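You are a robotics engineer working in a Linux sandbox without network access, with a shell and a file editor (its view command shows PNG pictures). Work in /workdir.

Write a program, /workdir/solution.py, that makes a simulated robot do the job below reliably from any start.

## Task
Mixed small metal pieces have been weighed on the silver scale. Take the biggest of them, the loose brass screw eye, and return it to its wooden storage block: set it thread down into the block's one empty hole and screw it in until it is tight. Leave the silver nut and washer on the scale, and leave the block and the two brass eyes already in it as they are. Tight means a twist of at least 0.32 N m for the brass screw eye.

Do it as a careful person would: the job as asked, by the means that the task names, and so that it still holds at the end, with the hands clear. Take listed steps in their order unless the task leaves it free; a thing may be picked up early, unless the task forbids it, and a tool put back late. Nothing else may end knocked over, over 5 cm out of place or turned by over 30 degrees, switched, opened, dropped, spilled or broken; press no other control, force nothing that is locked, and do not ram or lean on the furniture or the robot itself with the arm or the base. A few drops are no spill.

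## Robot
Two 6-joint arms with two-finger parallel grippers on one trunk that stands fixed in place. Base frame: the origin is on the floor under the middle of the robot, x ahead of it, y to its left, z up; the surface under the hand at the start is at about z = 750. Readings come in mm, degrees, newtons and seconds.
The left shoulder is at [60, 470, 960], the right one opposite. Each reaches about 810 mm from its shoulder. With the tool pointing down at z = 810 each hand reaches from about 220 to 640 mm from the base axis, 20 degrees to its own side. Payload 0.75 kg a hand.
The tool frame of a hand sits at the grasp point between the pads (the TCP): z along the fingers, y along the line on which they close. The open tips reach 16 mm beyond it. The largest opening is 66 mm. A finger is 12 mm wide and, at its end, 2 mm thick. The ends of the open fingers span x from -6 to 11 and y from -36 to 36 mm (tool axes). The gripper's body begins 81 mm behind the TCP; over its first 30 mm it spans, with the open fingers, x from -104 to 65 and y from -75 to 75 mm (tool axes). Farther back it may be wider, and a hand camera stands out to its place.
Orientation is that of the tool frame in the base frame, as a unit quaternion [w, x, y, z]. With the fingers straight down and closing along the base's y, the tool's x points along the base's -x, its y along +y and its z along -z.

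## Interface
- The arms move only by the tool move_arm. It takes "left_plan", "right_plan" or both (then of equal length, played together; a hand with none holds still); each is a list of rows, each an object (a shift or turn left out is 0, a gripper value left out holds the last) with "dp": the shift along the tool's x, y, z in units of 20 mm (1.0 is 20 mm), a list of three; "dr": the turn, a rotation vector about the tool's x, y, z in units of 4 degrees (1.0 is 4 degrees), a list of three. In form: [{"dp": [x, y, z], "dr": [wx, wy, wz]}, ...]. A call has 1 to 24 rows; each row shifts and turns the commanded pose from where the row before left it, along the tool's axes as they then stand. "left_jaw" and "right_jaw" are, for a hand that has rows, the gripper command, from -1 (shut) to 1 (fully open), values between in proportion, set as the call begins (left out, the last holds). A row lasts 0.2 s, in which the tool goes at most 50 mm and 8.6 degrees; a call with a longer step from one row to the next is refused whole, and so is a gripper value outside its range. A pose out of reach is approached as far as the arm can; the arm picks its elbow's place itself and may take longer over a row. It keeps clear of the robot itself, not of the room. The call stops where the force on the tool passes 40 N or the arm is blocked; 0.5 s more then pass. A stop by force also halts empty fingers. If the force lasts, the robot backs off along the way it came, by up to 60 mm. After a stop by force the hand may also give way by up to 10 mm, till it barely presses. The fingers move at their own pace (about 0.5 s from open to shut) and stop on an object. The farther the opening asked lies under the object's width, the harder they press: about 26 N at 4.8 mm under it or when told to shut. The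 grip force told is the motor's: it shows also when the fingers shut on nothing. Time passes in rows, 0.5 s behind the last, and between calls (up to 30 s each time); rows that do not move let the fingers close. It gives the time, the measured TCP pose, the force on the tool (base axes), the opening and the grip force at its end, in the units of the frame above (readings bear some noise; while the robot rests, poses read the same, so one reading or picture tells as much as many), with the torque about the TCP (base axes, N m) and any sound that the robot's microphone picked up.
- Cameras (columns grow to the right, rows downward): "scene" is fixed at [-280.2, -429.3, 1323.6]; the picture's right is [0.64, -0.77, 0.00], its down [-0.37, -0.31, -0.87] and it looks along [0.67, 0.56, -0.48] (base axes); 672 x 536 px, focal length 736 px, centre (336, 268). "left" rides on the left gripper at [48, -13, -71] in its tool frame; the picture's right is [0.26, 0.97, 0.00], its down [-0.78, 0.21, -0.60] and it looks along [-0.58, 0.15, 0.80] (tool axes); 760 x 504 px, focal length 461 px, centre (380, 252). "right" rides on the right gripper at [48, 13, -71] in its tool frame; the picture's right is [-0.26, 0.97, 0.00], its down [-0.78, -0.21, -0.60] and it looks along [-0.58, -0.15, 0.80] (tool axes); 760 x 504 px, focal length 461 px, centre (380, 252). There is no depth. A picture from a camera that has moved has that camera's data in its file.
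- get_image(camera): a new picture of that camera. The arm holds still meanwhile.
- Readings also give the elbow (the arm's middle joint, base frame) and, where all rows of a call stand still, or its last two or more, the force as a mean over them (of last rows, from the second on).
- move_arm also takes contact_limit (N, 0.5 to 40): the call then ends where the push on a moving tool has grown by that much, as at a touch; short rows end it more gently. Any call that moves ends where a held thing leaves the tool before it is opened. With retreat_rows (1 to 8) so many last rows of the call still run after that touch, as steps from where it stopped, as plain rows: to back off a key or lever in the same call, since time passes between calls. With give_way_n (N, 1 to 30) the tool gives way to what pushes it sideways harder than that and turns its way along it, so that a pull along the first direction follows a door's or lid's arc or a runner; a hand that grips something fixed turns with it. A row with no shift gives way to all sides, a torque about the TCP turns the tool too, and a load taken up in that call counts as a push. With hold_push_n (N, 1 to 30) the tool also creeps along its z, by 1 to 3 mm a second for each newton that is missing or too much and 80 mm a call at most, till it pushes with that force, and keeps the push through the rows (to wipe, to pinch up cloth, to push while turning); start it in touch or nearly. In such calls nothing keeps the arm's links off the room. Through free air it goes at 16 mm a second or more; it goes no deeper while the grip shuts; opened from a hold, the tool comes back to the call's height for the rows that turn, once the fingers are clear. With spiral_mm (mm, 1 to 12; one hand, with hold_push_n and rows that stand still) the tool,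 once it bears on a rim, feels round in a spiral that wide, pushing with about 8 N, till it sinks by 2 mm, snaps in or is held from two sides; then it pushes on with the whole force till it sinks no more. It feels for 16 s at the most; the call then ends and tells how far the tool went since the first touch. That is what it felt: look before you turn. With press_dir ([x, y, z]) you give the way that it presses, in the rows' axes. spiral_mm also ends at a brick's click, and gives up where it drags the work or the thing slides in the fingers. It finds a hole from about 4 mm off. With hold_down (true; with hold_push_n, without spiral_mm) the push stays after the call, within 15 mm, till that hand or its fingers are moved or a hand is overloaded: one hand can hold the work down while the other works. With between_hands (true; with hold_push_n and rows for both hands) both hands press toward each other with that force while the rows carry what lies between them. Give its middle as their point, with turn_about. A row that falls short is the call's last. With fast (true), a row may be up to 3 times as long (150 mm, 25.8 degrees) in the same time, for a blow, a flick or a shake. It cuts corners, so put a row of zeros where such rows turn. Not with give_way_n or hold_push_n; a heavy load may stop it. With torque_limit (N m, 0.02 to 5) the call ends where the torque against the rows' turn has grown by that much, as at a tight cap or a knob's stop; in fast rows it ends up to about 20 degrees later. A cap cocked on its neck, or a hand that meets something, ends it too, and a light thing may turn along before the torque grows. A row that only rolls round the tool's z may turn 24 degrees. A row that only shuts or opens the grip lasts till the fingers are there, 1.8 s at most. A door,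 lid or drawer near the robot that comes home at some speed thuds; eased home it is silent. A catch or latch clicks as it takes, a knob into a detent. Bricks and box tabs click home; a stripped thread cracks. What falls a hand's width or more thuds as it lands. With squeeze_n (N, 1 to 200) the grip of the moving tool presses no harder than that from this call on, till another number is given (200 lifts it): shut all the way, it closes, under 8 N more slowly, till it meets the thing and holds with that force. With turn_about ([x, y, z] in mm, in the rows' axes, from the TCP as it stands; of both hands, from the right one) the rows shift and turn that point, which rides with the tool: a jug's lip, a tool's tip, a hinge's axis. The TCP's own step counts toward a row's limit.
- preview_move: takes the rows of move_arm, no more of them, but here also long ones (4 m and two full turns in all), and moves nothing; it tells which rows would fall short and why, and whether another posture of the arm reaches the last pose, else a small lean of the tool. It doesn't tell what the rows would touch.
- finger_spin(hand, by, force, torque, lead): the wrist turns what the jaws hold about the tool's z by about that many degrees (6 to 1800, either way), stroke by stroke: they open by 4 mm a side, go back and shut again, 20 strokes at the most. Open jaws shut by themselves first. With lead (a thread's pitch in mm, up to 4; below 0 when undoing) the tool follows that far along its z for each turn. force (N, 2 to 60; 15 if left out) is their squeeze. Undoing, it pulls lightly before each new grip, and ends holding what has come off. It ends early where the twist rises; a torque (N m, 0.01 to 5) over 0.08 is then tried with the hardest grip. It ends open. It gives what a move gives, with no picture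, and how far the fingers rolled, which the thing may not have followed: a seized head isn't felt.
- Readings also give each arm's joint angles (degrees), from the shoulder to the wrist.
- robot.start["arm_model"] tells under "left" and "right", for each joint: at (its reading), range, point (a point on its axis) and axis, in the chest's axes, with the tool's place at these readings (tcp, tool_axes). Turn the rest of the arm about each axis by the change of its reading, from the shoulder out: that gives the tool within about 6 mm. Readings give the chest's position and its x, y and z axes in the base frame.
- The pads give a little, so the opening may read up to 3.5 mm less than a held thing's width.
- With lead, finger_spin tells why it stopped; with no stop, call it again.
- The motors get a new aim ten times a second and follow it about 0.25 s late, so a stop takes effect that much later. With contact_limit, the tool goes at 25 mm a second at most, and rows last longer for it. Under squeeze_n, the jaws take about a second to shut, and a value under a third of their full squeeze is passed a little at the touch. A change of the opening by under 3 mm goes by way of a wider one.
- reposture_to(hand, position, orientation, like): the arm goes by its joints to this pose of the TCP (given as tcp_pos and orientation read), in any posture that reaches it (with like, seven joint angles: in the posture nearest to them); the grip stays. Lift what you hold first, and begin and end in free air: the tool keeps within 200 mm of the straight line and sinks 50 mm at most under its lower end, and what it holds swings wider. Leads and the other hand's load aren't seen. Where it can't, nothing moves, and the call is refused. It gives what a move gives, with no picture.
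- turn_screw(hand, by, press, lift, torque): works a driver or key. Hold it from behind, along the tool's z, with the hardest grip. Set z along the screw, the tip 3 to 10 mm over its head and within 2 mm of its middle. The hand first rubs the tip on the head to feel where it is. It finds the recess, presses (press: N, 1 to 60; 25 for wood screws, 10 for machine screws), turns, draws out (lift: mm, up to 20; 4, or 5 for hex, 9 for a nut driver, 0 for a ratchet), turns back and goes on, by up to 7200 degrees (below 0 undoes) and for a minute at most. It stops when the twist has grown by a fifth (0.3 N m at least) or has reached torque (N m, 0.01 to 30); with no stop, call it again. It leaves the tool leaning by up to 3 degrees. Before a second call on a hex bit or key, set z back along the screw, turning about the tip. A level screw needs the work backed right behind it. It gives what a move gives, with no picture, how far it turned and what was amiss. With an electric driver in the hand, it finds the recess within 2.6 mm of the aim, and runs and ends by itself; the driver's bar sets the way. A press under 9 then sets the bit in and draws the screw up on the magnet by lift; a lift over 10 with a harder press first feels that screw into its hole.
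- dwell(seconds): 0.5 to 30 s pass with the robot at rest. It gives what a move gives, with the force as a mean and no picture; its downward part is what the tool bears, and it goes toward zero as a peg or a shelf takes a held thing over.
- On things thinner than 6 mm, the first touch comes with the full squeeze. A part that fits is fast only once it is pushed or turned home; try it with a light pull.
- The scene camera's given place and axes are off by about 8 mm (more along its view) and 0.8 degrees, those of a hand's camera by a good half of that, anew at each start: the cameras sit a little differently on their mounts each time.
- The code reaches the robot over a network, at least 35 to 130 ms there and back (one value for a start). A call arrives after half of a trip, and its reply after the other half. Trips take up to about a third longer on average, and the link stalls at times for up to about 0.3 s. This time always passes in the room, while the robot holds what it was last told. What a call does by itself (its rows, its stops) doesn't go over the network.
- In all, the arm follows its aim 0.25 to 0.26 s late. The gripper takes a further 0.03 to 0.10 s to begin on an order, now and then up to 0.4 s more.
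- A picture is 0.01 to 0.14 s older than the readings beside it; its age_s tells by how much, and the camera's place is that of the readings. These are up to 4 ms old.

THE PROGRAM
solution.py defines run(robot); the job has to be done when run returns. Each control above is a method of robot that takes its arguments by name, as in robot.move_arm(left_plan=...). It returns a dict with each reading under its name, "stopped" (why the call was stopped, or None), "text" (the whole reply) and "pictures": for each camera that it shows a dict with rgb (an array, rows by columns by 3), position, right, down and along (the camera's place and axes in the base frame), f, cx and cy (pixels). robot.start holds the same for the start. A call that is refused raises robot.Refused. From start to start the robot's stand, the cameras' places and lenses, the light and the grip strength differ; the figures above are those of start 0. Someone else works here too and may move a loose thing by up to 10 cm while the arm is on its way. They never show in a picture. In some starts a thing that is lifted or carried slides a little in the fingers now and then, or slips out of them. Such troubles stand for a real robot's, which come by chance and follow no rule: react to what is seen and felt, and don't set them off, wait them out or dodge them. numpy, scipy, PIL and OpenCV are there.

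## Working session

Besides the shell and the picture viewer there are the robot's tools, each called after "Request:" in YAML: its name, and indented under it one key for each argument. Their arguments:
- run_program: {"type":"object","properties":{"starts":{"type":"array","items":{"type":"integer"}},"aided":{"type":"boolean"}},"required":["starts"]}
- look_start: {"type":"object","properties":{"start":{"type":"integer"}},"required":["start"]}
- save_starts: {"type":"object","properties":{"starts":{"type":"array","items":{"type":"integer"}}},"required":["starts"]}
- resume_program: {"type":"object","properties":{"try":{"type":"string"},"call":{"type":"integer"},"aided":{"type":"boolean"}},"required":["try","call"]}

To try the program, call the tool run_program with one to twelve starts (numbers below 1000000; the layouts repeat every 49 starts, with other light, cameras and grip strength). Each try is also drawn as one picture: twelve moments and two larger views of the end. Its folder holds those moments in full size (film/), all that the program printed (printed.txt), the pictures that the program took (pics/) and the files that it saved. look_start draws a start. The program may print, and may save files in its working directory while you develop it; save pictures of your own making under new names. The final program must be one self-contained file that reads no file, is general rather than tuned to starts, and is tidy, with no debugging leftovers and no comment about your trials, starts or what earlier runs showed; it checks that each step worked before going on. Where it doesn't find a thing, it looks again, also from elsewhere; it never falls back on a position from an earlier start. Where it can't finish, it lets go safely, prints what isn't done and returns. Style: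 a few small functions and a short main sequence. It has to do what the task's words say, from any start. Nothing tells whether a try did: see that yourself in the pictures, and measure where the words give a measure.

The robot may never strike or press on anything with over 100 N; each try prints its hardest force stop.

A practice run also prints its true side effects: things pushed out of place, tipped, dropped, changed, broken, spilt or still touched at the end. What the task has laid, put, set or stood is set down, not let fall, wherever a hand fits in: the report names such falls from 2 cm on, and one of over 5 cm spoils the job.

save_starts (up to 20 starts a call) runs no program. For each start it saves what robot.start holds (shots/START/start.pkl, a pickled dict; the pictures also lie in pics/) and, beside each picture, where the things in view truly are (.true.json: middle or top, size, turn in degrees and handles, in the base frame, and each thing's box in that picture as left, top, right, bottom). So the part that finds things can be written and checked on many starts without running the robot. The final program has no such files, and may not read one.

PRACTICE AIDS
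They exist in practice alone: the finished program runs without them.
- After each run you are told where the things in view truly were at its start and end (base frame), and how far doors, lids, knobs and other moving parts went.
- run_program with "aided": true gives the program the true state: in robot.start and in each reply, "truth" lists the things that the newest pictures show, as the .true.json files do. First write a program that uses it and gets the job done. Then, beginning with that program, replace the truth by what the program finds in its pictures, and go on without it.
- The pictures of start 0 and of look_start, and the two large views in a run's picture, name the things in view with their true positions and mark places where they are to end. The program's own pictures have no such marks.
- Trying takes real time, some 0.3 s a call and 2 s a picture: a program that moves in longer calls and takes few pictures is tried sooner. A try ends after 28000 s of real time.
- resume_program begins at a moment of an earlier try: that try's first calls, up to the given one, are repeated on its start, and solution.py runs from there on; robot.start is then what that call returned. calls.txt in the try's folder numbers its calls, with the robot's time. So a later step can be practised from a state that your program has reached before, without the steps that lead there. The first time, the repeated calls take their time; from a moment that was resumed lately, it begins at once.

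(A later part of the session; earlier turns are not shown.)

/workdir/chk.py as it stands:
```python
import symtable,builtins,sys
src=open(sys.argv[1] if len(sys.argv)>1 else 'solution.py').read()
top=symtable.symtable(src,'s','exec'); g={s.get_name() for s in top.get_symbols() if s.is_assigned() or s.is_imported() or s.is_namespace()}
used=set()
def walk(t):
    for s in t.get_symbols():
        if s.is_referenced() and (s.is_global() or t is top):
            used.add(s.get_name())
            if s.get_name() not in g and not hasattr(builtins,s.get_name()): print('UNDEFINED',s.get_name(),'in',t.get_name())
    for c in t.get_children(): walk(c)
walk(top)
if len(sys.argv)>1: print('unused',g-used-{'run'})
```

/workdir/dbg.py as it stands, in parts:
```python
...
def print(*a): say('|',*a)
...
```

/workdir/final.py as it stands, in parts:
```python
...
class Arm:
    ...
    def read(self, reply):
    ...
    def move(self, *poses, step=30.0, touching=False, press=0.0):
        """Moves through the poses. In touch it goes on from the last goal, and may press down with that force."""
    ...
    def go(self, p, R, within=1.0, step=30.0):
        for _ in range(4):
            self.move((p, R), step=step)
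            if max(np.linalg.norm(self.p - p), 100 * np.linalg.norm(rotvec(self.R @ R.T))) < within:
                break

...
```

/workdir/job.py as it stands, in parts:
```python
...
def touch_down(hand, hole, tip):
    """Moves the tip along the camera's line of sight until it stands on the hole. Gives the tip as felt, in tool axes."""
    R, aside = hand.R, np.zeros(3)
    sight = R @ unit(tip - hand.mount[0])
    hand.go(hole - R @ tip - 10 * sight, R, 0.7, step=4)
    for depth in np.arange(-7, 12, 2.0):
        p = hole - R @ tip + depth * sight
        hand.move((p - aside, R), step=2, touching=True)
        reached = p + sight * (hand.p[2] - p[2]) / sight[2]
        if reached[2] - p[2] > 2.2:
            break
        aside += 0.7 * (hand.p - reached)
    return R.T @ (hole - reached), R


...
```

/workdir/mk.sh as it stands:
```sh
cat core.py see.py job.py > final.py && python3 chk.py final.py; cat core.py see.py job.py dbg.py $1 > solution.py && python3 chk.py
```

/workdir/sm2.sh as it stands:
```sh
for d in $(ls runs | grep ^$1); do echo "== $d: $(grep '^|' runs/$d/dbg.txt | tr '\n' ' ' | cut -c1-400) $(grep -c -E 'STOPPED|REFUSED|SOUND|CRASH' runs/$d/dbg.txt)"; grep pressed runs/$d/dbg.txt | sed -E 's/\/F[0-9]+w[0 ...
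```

```bash
cd /workdir && cat > t4.py <<'E'
import re,glob,sys
import numpy as np
for f in sorted(sum([glob.glob(f'runs/{p}_*/dbg.txt') for p in sys.argv[1:]],[])):
    t=open(f).read()
    for part in t.split('>> start_thread')[1:]:
        L=part.split('\n'); errs=[]; F=[]; w=None; ez=None; tz=None; after=None; n=0
        for i,l in enumerate(L):
            if l.startswith('v'):
                m=re.search(r'E\[(-?\d+),(-?\d+),(\d+)\]',l); p=re.search(r'\[ *(-?\d+)\. +(-?\d+)\. +(\d+)\.\]',l)
                if errs: after=int(m.group(3)) if m else None; break
                n+=1; w=re.search(r' w ([\d.]+)',l).group(1); ez=int(m.group(3)) if m else 0; tz=int(p.group(3))
            elif ' T [' in l:
                nums=[list(map(float,x.split())) for x in re.findall(r'\[([^\]]*)\]',l)]
                errs.append((nums[0][2],nums[1][2],nums[3][2]))
        if len(errs)<3: continue
        gap=lambda z: z-tz+ez-837.5
        print(f[5:16],'w',w,'n',n,' '.join(f'{gap(z+e):.1f}/{e:.1f}' for z,e,F in errs[:-2]),'|',' '.join(f'{gap(z+e):.1f}/{e:.1f}' for z,e,F in errs[-2:]),after,'FAIL' if 'did not take' in part.split('>> ')[0] else '')
E
python3 t4.py 031 033 034 035
```

```text
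031_start16 w 5.5 n 2 10.4/0.9 8.4/0.7 7.0/1.1 3.2/-0.9 1.8/-0.5 0.9/0.4 0.9/2.2 | 1.3/3.8 2.2/2.1 838 
031_start17 w 5.2 n 2 -20.3/0.2 -26.3/0.2 -32.3/0.2 -38.3/0.2 -45.1/-0.6 -51.2/-0.7 -56.2/0.3 -61.9/0.6 -62.8/5.7 -66.9/7.6 -75.6/4.9 -82.5/4.0 | -89.5/3.0 -92.6/5.9 None 
031_start18 w 5.1 n 3 8.4/-1.6 8.4/0.2 6.0/-0.3 4.5/0.1 3.4/0.8 1.2/0.5 0.2/1.3 0.1/3.1 | -0.4/2.9 -0.2/0.5 837 
031_start19 w 5.3 n 2 9.5/0.8 6.8/-0.0 6.1/1.1 3.1/-0.0 1.0/-0.3 1.0/1.6 1.0/3.4 | 0.2/2.5 1.0/0.9 838 
031_start20 w 5.0 n 2 6.6/0.2 4.8/0.3 2.3/-0.4 1.1/0.2 1.1/2.1 1.1/3.9 | -0.8/1.5 0.4/0.1 838 
031_start21 w 5.2 n 2 9.2/2.0 6.7/1.3 3.1/-0.5 0.5/-1.3 0.5/0.5 0.6/2.5 | -2.7/-0.0 -0.7/-0.4 839 
031_start22 w 5.0 n 3 1.3/0.9 1.3/2.7 | 1.1/3.2 1.1/0.6 837 
031_start23 w 4.9 n 6 6.4/1.8 2.5/-0.4 1.9/0.8 0.6/1.2 0.6/3.0 | -1.7/1.0 -1.3/-1.0 838 
031_start24 w 5.0 n 2 1.8/0.8 0.3/1.1 0.2/2.9 | -0.5/2.6 -0.2/0.5 837 
031_start25 w 5.1 n 3 10.8/0.5 8.7/0.2 7.0/0.3 4.6/-0.4 2.9/-0.3 0.9/-0.5 0.4/0.8 0.4/2.5 | -2.7/0.2 -2.3/-1.8 838 
033_start29 w 2.6 n 2 9.9/0.9 7.9/0.7 7.1/1.6 6.1/2.4 | 3.7/1.0 4.5/-0.8 843 FAIL
033_start29 w 2.6 n 2 10.5/1.3 9.1/1.6 8.0/2.3 | 2.9/-1.8 4.7/-2.4 843 FAIL
033_start29 w 2.6 n 2 10.9/0.1 9.2/0.2 8.1/0.8 6.9/1.4 4.4/0.6 2.2/0.2 1.4/1.2 1.4/2.9 | -0.4/1.6 -0.1/-0.6 837 
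033_start30 w 5.3 n 2 6.6/1.3 5.2/1.7 4.4/2.7 | 4.3/3.2 4.7/1.2 838 
033_start31 w 5.2 n 2 8.1/-1.8 7.7/-0.4 6.5/0.2 2.9/-1.6 2.9/0.2 1.0/0.1 0.9/1.8 0.7/3.4 | 0.5/3.2 0.8/0.9 837 
033_start32 w 4.8 n 2 3.9/1.1 2.4/1.4 0.9/1.7 0.8/3.4 | 1.3/3.8 1.2/1.3 838 
033_start33 w 5.3 n 3 10.0/-1.4 8.8/-0.8 8.4/0.7 5.9/-0.0 3.0/-1.1 1.1/-1.2 0.9/0.4 0.8/2.2 0.8/4.0 | 0.4/2.9 0.2/0.3 837 
033_start34 w 5.0 n 3 3.4/-0.4 1.1/-0.9 0.4/0.2 0.3/2.0 0.2/3.7 | 1.3/4.4 1.2/1.9 837 
033_start35 w 4.9 n 3 3.2/-0.1 2.8/1.2 0.8/1.0 0.6/2.6 | 1.8/4.5 1.6/1.9 837 
033_start36 w 5.7 n 2 6.8/-0.3 5.1/-0.1 3.3/-0.1 2.3/0.8 0.3/0.7 0.2/2.4 | -1.7/1.4 -1.3/-0.6 838 
033_start37 w 5.4 n 2 10.1/-0.8 8.8/-0.3 6.4/-0.9 5.6/0.1 4.6/0.9 1.9/0.0 1.5/1.5 0.2/2.0 0.2/3.8 | -0.7/2.4 -0.8/-0.1 837 
033_start38 w 5.3 n 2 5.2/0.7 2.7/0.0 0.5/-0.3 0.3/1.3 0.2/3.0 | -2.0/1.1 -1.3/-0.6 838 
033_start39 w 5.0 n 3 10.4/-0.4 9.6/0.7 8.5/1.4 5.8/0.6 2.9/-0.5 1.5/-0.0 1.7/2.0 1.6/3.8 | -0.6/1.1 -0.3/-1.0 838 
033_start40 w 5.6 n 2 7.4/1.1 4.8/0.3 3.8/1.1 2.3/1.4 0.3/1.2 0.3/3.1 | -0.2/2.9 0.6/1.1 838 
034_start49 w 5.3 n 2 4.3/0.6 1.1/-0.8 1.0/0.9 1.0/2.7 | 0.9/3.2 0.9/0.8 837 
034_start52 w 4.9 n 2 6.9/0.2 3.1/-1.8 4.2/1.1 2.5/1.2 0.6/1.2 0.6/3.0 | -1.2/1.5 0.7/1.0 839 
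034_start55 w 5.1 n 2 3.8/-0.7 1.3/-1.3 1.1/0.3 1.1/2.2 1.3/4.2 | -2.3/-0.2 -1.7/-2.2 838 
034_start58 w 5.2 n 2 6.4/-0.0 3.2/-1.4 4.2/1.4 0.6/-0.4 0.6/1.4 0.6/3.3 | 1.2/3.9 1.3/1.6 837 
035_start49 w 5.0 n 2 2.5/-0.6 1.0/-0.3 1.0/1.6 1.2/3.6 | 1.0/3.1 0.4/0.1 837 
035_start52 w 5.0 n 2 8.3/0.8 4.7/-1.0 4.5/0.6 1.7/-0.4 0.2/-0.1 0.2/1.7 0.1/3.4 | -1.7/1.5 -1.4/-0.7 838 
035_start55 w 5.2 n 2 4.1/0.1 1.7/-0.4 0.9/0.6 0.7/2.3 | -2.8/-0.1 -1.9/-1.8 838 
```

```bash
cd /workdir && python3 - <<'E'
j=open('job.py').read()
old=j[j.index("    hand.go(hole - R @ tip - 10 * sight"):j.index("        aside += 0.7")]
new='''    hand.go(hole - R @ tip - 12 * sight, R, 0.7, step=4)
    for depth in np.arange(-9, 12, 2.0):
        p, before = hole - R @ tip + depth * sight, hand.p
        hand.move((p - aside, R), step=2, touching=True)
        reached = p + sight * (hand.p[2] - p[2]) / sight[2]
        if hand.p[2] - p[2] > 2.2 and before[2] - hand.p[2] < 0.5:
            break
'''
print(old); open('job.py','w').write(j.replace(old,new))
E
sh mk.sh
```

```text
    hand.go(hole - R @ tip - 10 * sight, R, 0.7, step=4)
    for depth in np.arange(-7, 12, 2.0):
        p = hole - R @ tip + depth * sight
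        hand.move((p - aside, R), step=2, touching=True)
        reached = p + sight * (hand.p[2] - p[2]) / sight[2]
        if reached[2] - p[2] > 2.2:
            break

unused set()
```

Request:
run_program:
  starts: [100,101,102,103,104,105,106,107,108,109,110,111]
  aided: false

```text
start 100: the program ran to its end; ended at 668 s after 357 calls; force stops 0; side effects: none; picture: runs/036_start100/film.png
truly, at the start (base frame, mm): test block middle [310.0, -180.0, 772.0], turned -90.0 degrees; brass screw eye middle [310.0, -240.0, 804.0], turned -90.0 degrees; brass screw eye middle [310.0, -180.0, 804.0], turned -90.0 degrees; parts scale tare button middle [244.0, 105.0, 769.0], slid to -0.0 (shut 0.0, open 2.0); brass screw eye middle [330.0, 141.0, 771.0], turned -95.0 degrees; parts scale middle [330.0, 160.0, 759.0], turned -90.0 degrees; washer middle [290.0, 215.0, 769.0], turned -90.0 degrees; nut middle [390.0, 200.0, 772.0], turned -90.0 degrees
truly, at the end (base frame, mm): test block middle [304.0, -185.0, 772.0], turned -93.0 degrees; brass screw eye middle [300.0, -245.0, 804.0], turned -93.0 degrees; brass screw eye middle [304.0, -185.0, 804.0], turned -93.0 degrees; washer middle [290.0, 215.0, 769.0], turned -90.0 degrees; brass screw eye middle [308.0, -125.0, 804.0], turned 13.0 degrees; nut middle [390.0, 200.0, 772.0], turned -90.0 degrees; parts scale middle [330.0, 160.0, 759.0], turned -90.0 degrees; clamp tray middle [512.0, 360.0, 766.0], turned -90.0 degrees; parts scale tare button middle [244.0, 105.0, 769.0], slid to -0.0 (shut 0.0, open 2.0); eye tray middle [512.0, 515.0, 766.0], turned -90.0 degrees; screw eye middle [646.0, -117.0, 793.0], turned -75.0 degrees
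truly, parts that move: parts scale tare button slides from 0 (shut) to 2 (open) mm: -0 at the start, -0 to -0 on the way, -0 at the end; clamp lever turns from 0 (shut) to 27 (open) degrees: -0 at the start, -0 to -0 on the way, -0 at the end; clamp lever turns from 0 (shut) to 27 (open) degrees: -0 at the start, -0 to -0 on the way, -0 at the end; clamp lever turns from 0 (shut) to 27 (open) degrees: -0 at the start, -0 to -0 on the way, -0 at the end

start 101: the program ran to its end; ended at 591 s after 325 calls; force stops 0; side effects: none; picture: runs/036_start101/film.png
truly, at the start (base frame, mm): test block middle [310.0, -130.0, 772.0], turned -90.0 degrees; brass screw eye middle [330.0, 191.0, 771.0], turned -95.0 degrees; brass screw eye middle [310.0, -190.0, 804.0], turned -90.0 degrees; brass screw eye middle [310.0, -130.0, 804.0], turned -90.0 degrees; parts scale tare button middle [244.0, 155.0, 769.0], slid to -0.0 (shut 0.0, open 2.0); parts scale middle [330.0, 210.0, 759.0], turned -90.0 degrees; nut middle [390.0, 250.0, 772.0], turned -90.0 degrees; washer middle [290.0, 265.0, 769.0], turned -90.0 degrees; spring clamp middle [647.0, 40.0, 796.0], turned 60.0 degrees; clamp lever middle [662.0, 33.0, 796.0], turned to -0.0 degrees (shut 0.0, open 27.0); screw eye middle [646.0, -67.0, 793.0], turned -75.0 degrees; clamp tray middle [512.0, 410.0, 766.0], turned -90.0 degrees; foam pad middle [685.0, 8.0, 770.0]; screw eye middle [725.0, 43.0, 793.0], turned -109.0 degrees; clamp lever middle [709.0, -82.0, 796.0], turned to -0.0 degrees (shut 0.0, open 27.0)
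truly, at the end (base frame, mm): test block middle [306.0, -127.0, 772.0], turned -95.0 degrees; brass screw eye middle [301.0, -187.0, 804.0], turned -95.0 degrees; washer middle [290.0, 265.0, 769.0], turned -90.0 degrees; nut middle [390.0, 250.0, 772.0], turned -90.0 degrees; parts scale middle [330.0, 210.0, 759.0], turned -90.0 degrees; brass screw eye middle [306.0, -127.0, 804.0], turned -95.0 degrees; parts scale tare button middle [244.0, 155.0, 769.0], slid to -0.0 (shut 0.0, open 2.0); brass screw eye middle [311.0, -68.0, 804.0], turned 17.0 degrees; capture button middle [525.0, -570.0, 784.0], slid to -0.0 (shut 0.0, open 2.0)
truly, parts that move: parts scale tare button slides from 0 (shut) to 2 (open) mm: -0 at the start, -0 to -0 on the way, -0 at the end; clamp lever turns from 0 (shut) to 27 (open) degrees: -0 at the start, -0 to -0 on the way, -0 at the end; clamp lever turns from 0 (shut) to 27 (open) degrees: -0 at the start, -0 to -0 on the way, -0 at the end; clamp lever turns from 0 (shut) to 27 (open) degrees: -0 at the start, -0 to -0 on the way, -0 at the end; capture button slides from 0 (shut) to 2 (open) mm: -0 at the start, -0 to -0 on the way, -0 at the end

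start 102: the program ran to its end; ended at 562 s after 318 calls; force stops 0; side effects: none; picture: runs/036_start102/film.png
truly, at the start (base frame, mm): test block middle [310.0, -230.0, 772.0], turned -90.0 degrees; brass screw eye middle [330.0, 91.0, 771.0], turned -95.0 degrees; parts scale tare button middle [244.0, 55.0, 769.0], slid to -0.0 (shut 0.0, open 2.0); parts scale middle [330.0, 110.0, 759.0], turned -90.0 degrees; nut middle [390.0, 150.0, 772.0], turned -90.0 degrees; washer middle [290.0, 165.0, 769.0], turned -90.0 degrees; brass screw eye middle [310.0, -230.0, 804.0], turned -90.0 degrees; brass screw eye middle [310.0, -290.0, 804.0], turned -90.0 degrees; spring clamp middle [647.0, -60.0, 796.0], turned 60.0 degrees; clamp lever middle [662.0, -67.0, 796.0], turned to -0.0 degrees (shut 0.0, open 27.0); screw eye middle [646.0, -167.0, 793.0], turned -75.0 degrees; foam pad middle [685.0, -92.0, 770.0]; clamp tray middle [512.0, 310.0, 766.0], turned -90.0 degrees; screw eye middle [725.0, -57.0, 793.0], turned -109.0 degrees; spring clamp middle [708.0, -166.0, 796.0], turned 1.0 degrees; clamp lever middle [709.0, -182.0, 796.0], turned to -0.0 degrees (shut 0.0, open 27.0)
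truly, at the end (base frame, mm): test block middle [308.0, -224.0, 772.0], turned -91.0 degrees; brass screw eye middle [307.0, -284.0, 804.0], turned -91.0 degrees; brass screw eye middle [308.0, -224.0, 804.0], turned -91.0 degrees; brass screw eye middle [309.0, -164.0, 804.0], turned 18.0 degrees; washer middle [290.0, 165.0, 769.0], turned -90.0 degrees; nut middle [390.0, 150.0, 772.0], turned -90.0 degrees; parts scale middle [330.0, 110.0, 759.0], turned -90.0 degrees; clamp tray middle [512.0, 310.0, 766.0], turned -90.0 degrees; parts scale tare button middle [244.0, 55.0, 769.0], slid to -0.0 (shut 0.0, open 2.0); eye tray middle [512.0, 465.0, 766.0], turned -90.0 degrees; screw eye middle [646.0, -167.0, 793.0], turned -75.0 degrees; spring clamp middle [647.0, -60.0, 796.0], turned 60.0 degrees; clamp lever middle [709.0, -182.0, 796.0], turned to -0.0 degrees (shut 0.0, open 27.0); spring clamp middle [708.0, -166.0, 796.0], turned 1.0 degrees; clamp lever middle [662.0, -67.0, 796.0], turned to -0.0 degrees (shut 0.0, open 27.0)
truly, parts that move: parts scale tare button slides from 0 (shut) to 2 (open) mm: -0 at the start, -0 to -0 on the way, -0 at the end; clamp lever turns from 0 (shut) to 27 (open) degrees: -0 at the start, -0 to -0 on the way, -0 at the end; clamp lever turns from 0 (shut) to 27 (open) degrees: -0 at the start, -0 to -0 on the way, -0 at the end; clamp lever turns from 0 (shut) to 27 (open) degrees: -0 at the start, -0 to -0 on the way, -0 at the end

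start 103: the program ran to its end; ended at 612 s after 343 calls; force stops 0; side effects: none; picture: runs/036_start103/film.png
truly, at the start (base frame, mm): test block middle [310.0, -180.0, 772.0], turned -90.0 degrees; brass screw eye middle [310.0, -240.0, 804.0], turned -90.0 degrees; brass screw eye middle [310.0, -180.0, 804.0], turned -90.0 degrees; parts scale tare button middle [244.0, 105.0, 769.0], slid to -0.0 (shut 0.0, open 2.0); brass screw eye middle [330.0, 141.0, 771.0], turned -95.0 degrees; parts scale middle [330.0, 160.0, 759.0], turned -90.0 degrees; washer middle [290.0, 215.0, 769.0], turned -90.0 degrees; nut middle [390.0, 200.0, 772.0], turned -90.0 degrees; capture button middle [525.0, -620.0, 784.0], slid to -0.0 (shut 0.0, open 2.0); screw eye middle [646.0, -116.0, 793.0], turned -74.0 degrees; peg stand middle [744.0, -353.0, 792.0], turned -76.0 degrees
truly, at the end (base frame, mm): test block middle [296.0, -182.0, 772.0], turned -100.0 degrees; brass screw eye middle [285.0, -241.0, 804.0], turned -100.0 degrees; brass screw eye middle [296.0, -182.0, 804.0], turned -100.0 degrees; washer middle [290.0, 215.0, 769.0], turned -90.0 degrees; nut middle [390.0, 200.0, 772.0], turned -90.0 degrees; brass screw eye middle [306.0, -123.0, 804.0], turned 13.0 degrees; parts scale middle [330.0, 160.0, 759.0], turned -90.0 degrees; parts scale tare button middle [244.0, 105.0, 769.0], slid to -0.0 (shut 0.0, open 2.0); clamp tray middle [512.0, 360.0, 766.0], turned -90.0 degrees; eye tray middle [512.0, 515.0, 766.0], turned -90.0 degrees; screw eye middle [646.0, -116.0, 793.0], turned -74.0 degrees
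truly, parts that move: parts scale tare button slides from 0 (shut) to 2 (open) mm: -0 at the start, -0 to -0 on the way, -0 at the end; capture button slides from 0 (shut) to 2 (open) mm: -0 at the start, -0 to -0 on the way, -0 at the end; clamp lever turns from 0 (shut) to 27 (open) degrees: -0 at the start, -0 to -0 on the way, -0 at the end; clamp lever turns from 0 (shut) to 27 (open) degrees: -0 at the start, -0 to -0 on the way, -0 at the end; clamp lever turns from 0 (shut) to 27 (open) degrees: -0 at the start, -0 to -0 on the way, -0 at the end

start 104: the program ran to its end; ended at 588 s after 337 calls; force stops 0; side effects: none; picture: runs/036_start104/film.png
truly, at the start (base frame, mm): test block middle [310.0, -130.0, 772.0], turned -90.0 degrees; brass screw eye middle [330.0, 191.0, 771.0], turned -95.0 degrees; brass screw eye middle [310.0, -190.0, 804.0], turned -90.0 degrees; brass screw eye middle [310.0, -130.0, 804.0], turned -90.0 degrees; parts scale middle [330.0, 210.0, 759.0], turned -90.0 degrees; nut middle [390.0, 250.0, 772.0], turned -90.0 degrees; washer middle [290.0, 265.0, 769.0], turned -90.0 degrees; spring clamp middle [647.0, 40.0, 796.0], turned 60.0 degrees; clamp lever middle [662.0, 33.0, 796.0], turned to -0.0 degrees (shut 0.0, open 27.0); screw eye middle [646.0, -67.0, 793.0], turned -75.0 degrees; clamp tray middle [512.0, 410.0, 766.0], turned -90.0 degrees; foam pad middle [685.0, 8.0, 770.0]
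truly, at the end (base frame, mm): test block middle [293.0, -128.0, 772.0], turned -104.0 degrees; brass screw eye middle [279.0, -187.0, 804.0], turned -103.0 degrees; washer middle [290.0, 265.0, 769.0], turned -90.0 degrees; nut middle [390.0, 250.0, 772.0], turned -90.0 degrees; parts scale middle [330.0, 210.0, 759.0], turned -90.0 degrees; brass screw eye middle [293.0, -128.0, 804.0], turned -104.0 degrees; parts scale tare button middle [244.0, 155.0, 769.0], slid to -0.0 (shut 0.0, open 2.0); brass screw eye middle [307.0, -70.0, 804.0], turned 1.0 degrees; clamp tray middle [512.0, 410.0, 766.0], turned -90.0 degrees; capture button middle [525.0, -570.0, 784.0], slid to -0.0 (shut 0.0, open 2.0); eye tray middle [512.0, 565.0, 766.0], turned -90.0 degrees; screw eye middle [646.0, -67.0, 793.0], turned -75.0 degrees; spring clamp middle [647.0, 40.0, 796.0], turned 60.0 degrees
truly, parts that move: clamp lever turns from 0 (shut) to 27 (open) degrees: -0 at the start, -0 to -0 on the way, -0 at the end; clamp lever turns from 0 (shut) to 27 (open) degrees: -0 at the start, -0 to -0 on the way, -0 at the end; clamp lever turns from 0 (shut) to 27 (open) degrees: -0 at the start, -0 to -0 on the way, -0 at the end; parts scale tare button slides from 0 (shut) to 2 (open) mm: -0 at the start, -0 to -0 on the way, -0 at the end; capture button slides from 0 (shut) to 2 (open) mm: -0 at the start, -0 to -0 on the way, -0 at the end

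start 105: the program ran to its end; ended at 609 s after 320 calls; force stops 0; side effects: none; picture: runs/036_start105/film.png
truly, at the start (base frame, mm): test block middle [310.0, -230.0, 772.0], turned -90.0 degrees; parts scale tare button middle [244.0, 55.0, 769.0], slid to -0.0 (shut 0.0, open 2.0); brass screw eye middle [330.0, 91.0, 771.0], turned -95.0 degrees; parts scale middle [330.0, 110.0, 759.0], turned -90.0 degrees; washer middle [290.0, 165.0, 769.0], turned -90.0 degrees; brass screw eye middle [310.0, -290.0, 804.0], turned -90.0 degrees; nut middle [390.0, 150.0, 772.0], turned -90.0 degrees; brass screw eye middle [310.0, -230.0, 804.0], turned -90.0 degrees; spring clamp middle [647.0, -59.0, 796.0], turned 60.0 degrees
truly, at the end (base frame, mm): test block middle [302.0, -228.0, 772.0], turned -98.0 degrees; brass screw eye middle [293.0, -288.0, 804.0], turned -98.0 degrees; brass screw eye middle [302.0, -228.0, 804.0], turned -98.0 degrees; brass screw eye middle [310.0, -169.0, 804.0], turned 6.0 degrees; washer middle [290.0, 165.0, 769.0], turned -90.0 degrees; nut middle [390.0, 150.0, 772.0], turned -90.0 degrees; parts scale middle [330.0, 110.0, 759.0], turned -90.0 degrees; parts scale tare button middle [244.0, 55.0, 769.0], slid to -0.0 (shut 0.0, open 2.0); screw eye middle [646.0, -166.0, 793.0], turned -74.0 degrees; clamp lever middle [709.0, -182.0, 796.0], turned to -0.0 degrees (shut 0.0, open 27.0); spring clamp middle [708.0, -166.0, 796.0], turned 1.0 degrees
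truly, parts that move: parts scale tare button slides from 0 (shut) to 2 (open) mm: -0 at the start, -0 to -0 on the way, -0 at the end; clamp lever turns from 0 (shut) to 27 (open) degrees: -0 at the start, -0 to -0 on the way, -0 at the end; clamp lever turns from 0 (shut) to 27 (open) degrees: -0 at the start, -0 to -0 on the way, -0 at the end; clamp lever turns from 0 (shut) to 27 (open) degrees: -0 at the start, -0 to -0 on the way, -0 at the end

start 106: the program ran to its end; ended at 369 s after 231 calls; force stops 0; side effects: none; picture: runs/036_start106/film.png
truly, at the start (base frame, mm): test block middle [310.0, -180.0, 772.0], turned -90.0 degrees; brass screw eye middle [310.0, -240.0, 804.0], turned -90.0 degrees; brass screw eye middle [310.0, -180.0, 804.0], turned -90.0 degrees; parts scale tare button middle [244.0, 105.0, 769.0], slid to -0.0 (shut 0.0, open 2.0); brass screw eye middle [330.0, 141.0, 771.0], turned -95.0 degrees; parts scale middle [330.0, 160.0, 759.0], turned -90.0 degrees; washer middle [290.0, 215.0, 769.0], turned -90.0 degrees; nut middle [390.0, 200.0, 772.0], turned -90.0 degrees
truly, at the end (base frame, mm): test block middle [310.0, -180.0, 772.0], turned -90.0 degrees; brass screw eye middle [310.0, -240.0, 804.0], turned -90.0 degrees; brass screw eye middle [310.0, -180.0, 804.0], turned -90.0 degrees; washer middle [290.0, 215.0, 769.0], turned -90.0 degrees; parts scale middle [330.0, 160.0, 759.0], turned -90.0 degrees; parts scale tare button middle [244.0, 105.0, 769.0], slid to -0.0 (shut 0.0, open 2.0); brass screw eye middle [295.0, -8.0, 753.0], turned 167.0 degrees; capture button middle [525.0, -620.0, 784.0], slid to -0.0 (shut 0.0, open 2.0)
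truly, parts that move: parts scale tare button slides from 0 (shut) to 2 (open) mm: -0 at the start, -0 to -0 on the way, -0 at the end; clamp lever turns from 0 (shut) to 27 (open) degrees: -0 at the start, -0 to -0 on the way, -0 at the end; clamp lever turns from 0 (shut) to 27 (open) degrees: -0 at the start, -0 to -0 on the way, -0 at the end; clamp lever turns from 0 (shut) to 27 (open) degrees: -0 at the start, -0 to -0 on the way, -0 at the end; capture button slides from 0 (shut) to 2 (open) mm: -0 at the start, -0 to -0 on the way, -0 at the end; clamp lever turns from 0 (shut) to 27 (open) degrees: -0 at the start, -0 to -0 on the way, -0 at the end

start 107: the program ran to its end; ended at 602 s after 327 calls; force stops 0; side effects: none; picture: runs/036_start107/film.png
truly, at the start (base frame, mm): test block middle [310.0, -130.0, 772.0], turned -90.0 degrees; brass screw eye middle [310.0, -190.0, 804.0], turned -90.0 degrees; brass screw eye middle [330.0, 191.0, 771.0], turned -95.0 degrees; parts scale tare button middle [244.0, 155.0, 769.0], slid to -0.0 (shut 0.0, open 2.0); brass screw eye middle [310.0, -130.0, 804.0], turned -90.0 degrees; parts scale middle [330.0, 210.0, 759.0], turned -90.0 degrees; nut middle [390.0, 250.0, 772.0], turned -90.0 degrees; washer middle [290.0, 265.0, 769.0], turned -90.0 degrees; spring clamp middle [647.0, 41.0, 796.0], turned 60.0 degrees; clamp lever middle [662.0, 33.0, 796.0], turned to -0.0 degrees (shut 0.0, open 27.0); capture button middle [525.0, -570.0, 784.0], slid to -0.0 (shut 0.0, open 2.0); clamp tray middle [512.0, 410.0, 766.0], turned -90.0 degrees
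truly, at the end (base frame, mm): test block middle [309.0, -130.0, 772.0], turned -90.0 degrees; brass screw eye middle [309.0, -190.0, 804.0], turned -90.0 degrees; washer middle [290.0, 265.0, 769.0], turned -90.0 degrees; nut middle [390.0, 250.0, 772.0], turned -90.0 degrees; brass screw eye middle [309.0, -130.0, 804.0], turned -90.0 degrees; parts scale middle [330.0, 210.0, 759.0], turned -90.0 degrees; parts scale tare button middle [244.0, 155.0, 769.0], slid to -0.0 (shut 0.0, open 2.0); brass screw eye middle [309.0, -70.0, 804.0], turned 26.0 degrees; clamp tray middle [512.0, 410.0, 766.0], turned -90.0 degrees; capture button middle [525.0, -570.0, 784.0], slid to -0.0 (shut 0.0, open 2.0)
truly, parts that move: parts scale tare button slides from 0 (shut) to 2 (open) mm: -0 at the start, -0 to -0 on the way, -0 at the end; clamp lever turns from 0 (shut) to 27 (open) degrees: -0 at the start, -0 to -0 on the way, -0 at the end; capture button slides from 0 (shut) to 2 (open) mm: -0 at the start, -0 to -0 on the way, -0 at the end

start 108: the program ran to its end; ended at 591 s after 314 calls; force stops 0; side effects: none; picture: runs/036_start108/film.png
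truly, at the start (base frame, mm): test block middle [310.0, -230.0, 772.0], turned -90.0 degrees; parts scale tare button middle [244.0, 55.0, 769.0], slid to -0.0 (shut 0.0, open 2.0); brass screw eye middle [330.0, 91.0, 771.0], turned -95.0 degrees; parts scale middle [330.0, 110.0, 759.0], turned -90.0 degrees; brass screw eye middle [310.0, -230.0, 804.0], turned -90.0 degrees; brass screw eye middle [310.0, -290.0, 804.0], turned -90.0 degrees; washer middle [290.0, 165.0, 769.0], turned -90.0 degrees; nut middle [390.0, 150.0, 772.0], turned -90.0 degrees; capture button middle [525.0, -670.0, 784.0], slid to -0.0 (shut 0.0, open 2.0); screw eye middle [646.0, -167.0, 793.0], turned -75.0 degrees; peg stand middle [743.0, -404.0, 792.0], turned -76.0 degrees; clamp lever middle [709.0, -182.0, 796.0], turned to -0.0 degrees (shut 0.0, open 27.0); spring clamp middle [708.0, -166.0, 796.0], turned 1.0 degrees; spring clamp middle [647.0, -60.0, 796.0], turned 60.0 degrees; clamp lever middle [662.0, -67.0, 796.0], turned to -0.0 degrees (shut 0.0, open 27.0)
truly, at the end (base frame, mm): test block middle [306.0, -229.0, 772.0], turned -92.0 degrees; brass screw eye middle [305.0, -289.0, 804.0], turned -92.0 degrees; brass screw eye middle [306.0, -229.0, 804.0], turned -92.0 degrees; brass screw eye middle [308.0, -169.0, 804.0], turned 26.0 degrees; washer middle [290.0, 165.0, 769.0], turned -90.0 degrees; nut middle [390.0, 150.0, 772.0], turned -90.0 degrees; parts scale middle [330.0, 110.0, 759.0], turned -90.0 degrees; parts scale tare button middle [244.0, 55.0, 769.0], slid to -0.0 (shut 0.0, open 2.0); screw eye middle [646.0, -167.0, 793.0], turned -75.0 degrees; clamp lever middle [709.0, -182.0, 796.0], turned to -0.0 degrees (shut 0.0, open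 27.0); spring clamp middle [708.0, -166.0, 796.0], turned 1.0 degrees
truly, parts that move: parts scale tare button slides from 0 (shut) to 2 (open) mm: -0 at the start, -0 to -0 on the way, -0 at the end; capture button slides from 0 (shut) to 2 (open) mm: -0 at the start, -0 to -0 on the way, -0 at the end; clamp lever turns from 0 (shut) to 27 (open) degrees: -0 at the start, -0 to -0 on the way, -0 at the end; clamp lever turns from 0 (shut) to 27 (open) degrees: -0 at the start, -0 to -0 on the way, -0 at the end; clamp lever turns from 0 (shut) to 27 (open) degrees: -0 at the start, -0 to -0 on the way, -0 at the end

start 109: the program ran to its end; ended at 694 s after 387 calls; force stops 0; side effects: none; picture: runs/036_start109/film.png
truly, at the start (base frame, mm): test block middle [310.0, -180.0, 772.0], turned -90.0 degrees; brass screw eye middle [310.0, -240.0, 804.0], turned -90.0 degrees; brass screw eye middle [310.0, -180.0, 804.0], turned -90.0 degrees; brass screw eye middle [330.0, 141.0, 771.0], turned -95.0 degrees; parts scale tare button middle [244.0, 105.0, 769.0], slid to -0.0 (shut 0.0, open 2.0); parts scale middle [330.0, 160.0, 759.0], turned -90.0 degrees; nut middle [390.0, 200.0, 772.0], turned -90.0 degrees; washer middle [290.0, 215.0, 769.0], turned -90.0 degrees; spring clamp middle [647.0, -10.0, 796.0], turned 60.0 degrees; clamp lever middle [662.0, -17.0, 796.0], turned to -0.0 degrees (shut 0.0, open 27.0); screw eye middle [646.0, -117.0, 793.0], turned -75.0 degrees; foam pad middle [685.0, -42.0, 770.0]; clamp tray middle [512.0, 360.0, 766.0], turned -90.0 degrees; screw eye middle [725.0, -7.0, 793.0], turned -109.0 degrees
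truly, at the end (base frame, mm): test block middle [299.0, -166.0, 772.0], turned -101.0 degrees; brass screw eye middle [288.0, -225.0, 804.0], turned -101.0 degrees; brass screw eye middle [299.0, -166.0, 804.0], turned -101.0 degrees; washer middle [290.0, 215.0, 769.0], turned -90.0 degrees; nut middle [390.0, 200.0, 772.0], turned -90.0 degrees; brass screw eye middle [310.0, -107.0, 804.0], turned -6.0 degrees; parts scale middle [330.0, 160.0, 759.0], turned -90.0 degrees; clamp tray middle [512.0, 360.0, 766.0], turned -90.0 degrees; parts scale tare button middle [244.0, 105.0, 769.0], slid to -0.0 (shut 0.0, open 2.0); eye tray middle [512.0, 515.0, 766.0], turned -90.0 degrees; screw eye middle [646.0, -117.0, 793.0], turned -75.0 degrees; capture button middle [525.0, -620.0, 784.0], slid to -0.0 (shut 0.0, open 2.0)
truly, parts that move: parts scale tare button slides from 0 (shut) to 2 (open) mm: -0 at the start, -0 to -0 on the way, -0 at the end; clamp lever turns from 0 (shut) to 27 (open) degrees: -0 at the start, -0 to -0 on the way, -0 at the end; clamp lever turns from 0 (shut) to 27 (open) degrees: -0 at the start, -0 to -0 on the way, -0 at the end; clamp lever turns from 0 (shut) to 27 (open) degrees: -0 at the start, -0 to -0 on the way, -0 at the end; capture button slides from 0 (shut) to 2 (open) mm: -0 at the start, -0 to -0 on the way, -0 at the end

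start 110: the program ran to its end; ended at 584 s after 320 calls; force stops 0; side effects: none; picture: runs/036_start110/film.png
truly, at the start (base frame, mm): test block middle [310.0, -130.0, 772.0], turned -90.0 degrees; brass screw eye middle [330.0, 191.0, 771.0], turned -95.0 degrees; brass screw eye middle [310.0, -190.0, 804.0], turned -90.0 degrees; brass screw eye middle [310.0, -130.0, 804.0], turned -90.0 degrees; parts scale tare button middle [244.0, 155.0, 769.0], slid to -0.0 (shut 0.0, open 2.0); parts scale middle [330.0, 210.0, 759.0], turned -90.0 degrees; nut middle [390.0, 250.0, 772.0], turned -90.0 degrees; washer middle [290.0, 265.0, 769.0], turned -90.0 degrees; spring clamp middle [647.0, 40.0, 796.0], turned 60.0 degrees; clamp lever middle [662.0, 33.0, 796.0], turned to -0.0 degrees (shut 0.0, open 27.0); screw eye middle [646.0, -67.0, 793.0], turned -75.0 degrees; foam pad middle [685.0, 8.0, 770.0]; clamp tray middle [512.0, 410.0, 766.0], turned -90.0 degrees; screw eye middle [725.0, 43.0, 793.0], turned -109.0 degrees
truly, at the end (base frame, mm): test block middle [305.0, -131.0, 772.0], turned -95.0 degrees; brass screw eye middle [300.0, -191.0, 804.0], turned -95.0 degrees; washer middle [290.0, 265.0, 769.0], turned -90.0 degrees; nut middle [390.0, 250.0, 772.0], turned -90.0 degrees; parts scale middle [330.0, 210.0, 759.0], turned -90.0 degrees; brass screw eye middle [305.0, -131.0, 804.0], turned -95.0 degrees; parts scale tare button middle [244.0, 155.0, 769.0], slid to -0.0 (shut 0.0, open 2.0); brass screw eye middle [311.0, -71.0, 804.0], turned 27.0 degrees
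truly, parts that move: parts scale tare button slides from 0 (shut) to 2 (open) mm: -0 at the start, -0 to -0 on the way, -0 at the end; clamp lever turns from 0 (shut) to 27 (open) degrees: -0 at the start, -0 to -0 on the way, -0 at the end; capture button slides from 0 (shut) to 2 (open) mm: -0 at the start, -0 to -0 on the way, -0 at the end; clamp lever turns from 0 (shut) to 27 (open) degrees: -0 at the start, -0 to -0 on the way, -0 at the end; clamp lever turns from 0 (shut) to 27 (open) degrees: -0 at the start, -0 to -0 on the way, -0 at the end

start 111: the program ran to its end; ended at 609 s after 335 calls; force stops 0; side effects: none; picture: runs/036_start111/film.png
truly, at the start (base frame, mm): test block middle [310.0, -230.0, 772.0], turned -90.0 degrees; brass screw eye middle [330.0, 91.0, 771.0], turned -95.0 degrees; parts scale middle [330.0, 110.0, 759.0], turned -90.0 degrees; parts scale tare button middle [244.0, 55.0, 769.0], slid to -0.0 (shut 0.0, open 2.0); nut middle [390.0, 150.0, 772.0], turned -90.0 degrees; brass screw eye middle [310.0, -290.0, 804.0], turned -90.0 degrees; washer middle [290.0, 165.0, 769.0], turned -90.0 degrees; brass screw eye middle [310.0, -230.0, 804.0], turned -90.0 degrees; capture button middle [525.0, -670.0, 784.0], slid to -0.0 (shut 0.0, open 2.0); spring clamp middle [647.0, -60.0, 796.0], turned 60.0 degrees; clamp lever middle [662.0, -67.0, 796.0], turned to -0.0 degrees (shut 0.0, open 27.0); screw eye middle [646.0, -167.0, 793.0], turned -75.0 degrees; clamp tray middle [512.0, 310.0, 766.0], turned -90.0 degrees; foam pad middle [685.0, -92.0, 770.0]; peg stand middle [743.0, -404.0, 792.0], turned -76.0 degrees; screw eye middle [725.0, -57.0, 793.0], turned -109.0 degrees
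truly, at the end (base frame, mm): test block middle [305.0, -230.0, 772.0], turned -93.0 degrees; brass screw eye middle [303.0, -290.0, 804.0], turned -93.0 degrees; brass screw eye middle [305.0, -230.0, 804.0], turned -93.0 degrees; brass screw eye middle [308.0, -170.0, 804.0], turned 23.0 degrees; washer middle [290.0, 165.0, 769.0], turned -90.0 degrees; nut middle [390.0, 150.0, 772.0], turned -90.0 degrees; parts scale middle [330.0, 110.0, 759.0], turned -90.0 degrees; parts scale tare button middle [244.0, 55.0, 769.0], slid to -0.0 (shut 0.0, open 2.0); screw eye middle [646.0, -167.0, 793.0], turned -75.0 degrees; clamp lever middle [709.0, -182.0, 796.0], turned to -0.0 degrees (shut 0.0, open 27.0); spring clamp middle [708.0, -166.0, 796.0], turned 1.0 degrees
truly, parts that move: parts scale tare button slides from 0 (shut) to 2 (open) mm: -0 at the start, -0 to -0 on the way, -0 at the end; capture button slides from 0 (shut) to 2 (open) mm: -0 at the start, -0 to -0 on the way, -0 at the end; clamp lever turns from 0 (shut) to 27 (open) degrees: -0 at the start, -0 to -0 on the way, -0 at the end; clamp lever turns from 0 (shut) to 27 (open) degrees: -0 at the start, -0 to -0 on the way, -0 at the end; clamp lever turns from 0 (shut) to 27 (open) degrees: -0 at the start, -0 to -0 on the way, -0 at the end
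```

```bash
cd /workdir && sh sm2.sh 036 | grep "^=="
```

```text
== 036_start100: | Attempt 1 broke off: the thread did not take. | The eye is screwed in with about 0.61 N m.  0
== 036_start101: | The eye is screwed in with about 0.54 N m.  0
== 036_start102: | The eye is screwed in with about 0.47 N m.  0
== 036_start103: | The eye is screwed in with about 0.48 N m.  0
== 036_start104: | The eye is screwed in with about 0.48 N m.  0
== 036_start105: | The eye is screwed in with about 0.52 N m.  0
== 036_start106: | Attempt 1 broke off: the ring was missed at the hand-over. | Attempt 2 broke off: the right hand fell short of [ 330. -290.  975.]. | Attempt 3 broke off: the right hand fell short of [ 277. -147.  932.]. | Attempt 4 broke off: the right hand fell short of [ 330. -290.  975.]. | Attempt 5 broke off: the right hand fell short of [ 277. -147.  932.]. | Attempt 6 broke off: the right hand fell shor 0
== 036_start107: | The eye is screwed in with about 0.50 N m.  0
== 036_start108: | The eye is screwed in with about 0.52 N m.  0
== 036_start109: | Attempt 1 broke off: the thread did not take. | Attempt 2 broke off: the thread did not take. | The eye is screwed in with about 0.53 N m.  0
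== 036_start110: | The eye is screwed in with about 0.47 N m.  0
== 036_start111: | The eye is screwed in with about 0.53 N m.  0
```

```bash
cd /workdir && sed -n '/>> hand_over/,$p' runs/036_start106/dbg.txt | grep -v " T \[" | cut -c1-170 | head -40; grep -n -i -E "short|reach|block" runs/036_start106/calls.txt | head -8 | cut -c1-260; head -3 runs/036_start106/calls.txt | cut -c1-200
```

```text
>> hand_over
v8 r [330.  98. 887.] w 65.9 m 0.22 
    search_eye ([[303.7 126.  825.1] z[ 12  78 -62] x[99 -5 13]], 1.00)
v9 r [302. 106. 839.] w 65.9 m 0.22 
    search_eye ([[296.3 132.2 827.4] z[ 15  78 -61] x[99 -8 14]], 0.96)
      shut r 0.0 [290.2 113.7 804.2] [ -7.4 -14.4   6.7]
| Attempt 1 broke off: the ring was missed at the hand-over.
>> regroup
| Attempt 2 broke off: the right hand fell short of [ 330. -290.  975.].
>> regroup
>> put_down
| Attempt 3 broke off: the right hand fell short of [ 277. -147.  932.].
>> regroup
| Attempt 4 broke off: the right hand fell short of [ 330. -290.  975.].
>> regroup
| Attempt 5 broke off: the right hand fell short of [ 277. -147.  932.].
>> regroup
| Attempt 6 broke off: the right hand fell short of [ 330. -290.  975.].
>> regroup
v10 r [ 275. -144.  931.] w 66.2 m 0.22 
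    search_block ([[ 314.7 -116.9  792.4] z[  0   0 100] x[   3 -100    0]], 0.57)
    fit_block ([[ 311.6 -113.5  793.5] z[ -2  -1 100] x[ 11 -99  -1]], (129, 132, 24))
v11 r [ 275. -144.  931.] w 66.2 m 0.22 
    ring ([[ 309.4 -114.   827.8] z[   0    0 -100] x[98 22  0]], 0.08)
    survey None
v12 l [ 366.  124. 1035.] w 66.2 m 0.23 
    search_eye ([[545.9 322.  763. ] z[-100   -2   -2] x[   2 -100    0]], 0.40)
    search_eye ([[528.3 301.  797.4] z[-100   -1   -3] x[   1 -100   -1]], 0.37)
v13 l [350.  52. 974.] w 66.2 m 0.23 
    search_eye ([[261.2  -3.  763.4] z[100 -10   2] x[ 10 100   1]], 0.68)
v14 l [292. -18. 919.] w 66.2 m 0.23 
    search_eye ([[264.2  10.6 761.2] z[100  -6  -4] x[  6 100  -4]], 0.92)
>> pick
v15 l [247.  13. 861.] w 66.2 m 0.23 
    search_eye ([[264.5  11.1 759.9] z[100  -3   9] x[  3 100   1]], 0.75)
v16 l [257.  11. 823.] w 66.2 m 0.23 
    search_eye ([[273.9   8.7 750.9] z[100  -2  -3] x[  2 100   0]], 0.85)
v17 l [283.  11. 782.] w 66.2 m 0.23 
    search_eye ([[275.3   3.3 753.1] z[100  -2  -4] x[  2 100   2]], 0.93)
      shut l 5.3 [312.2   2.9 768.1] [-2.3  5.4  0.4]
1 1.4 s move_arm
2 2.5 s move_arm
3 4.5 s move_arm
```

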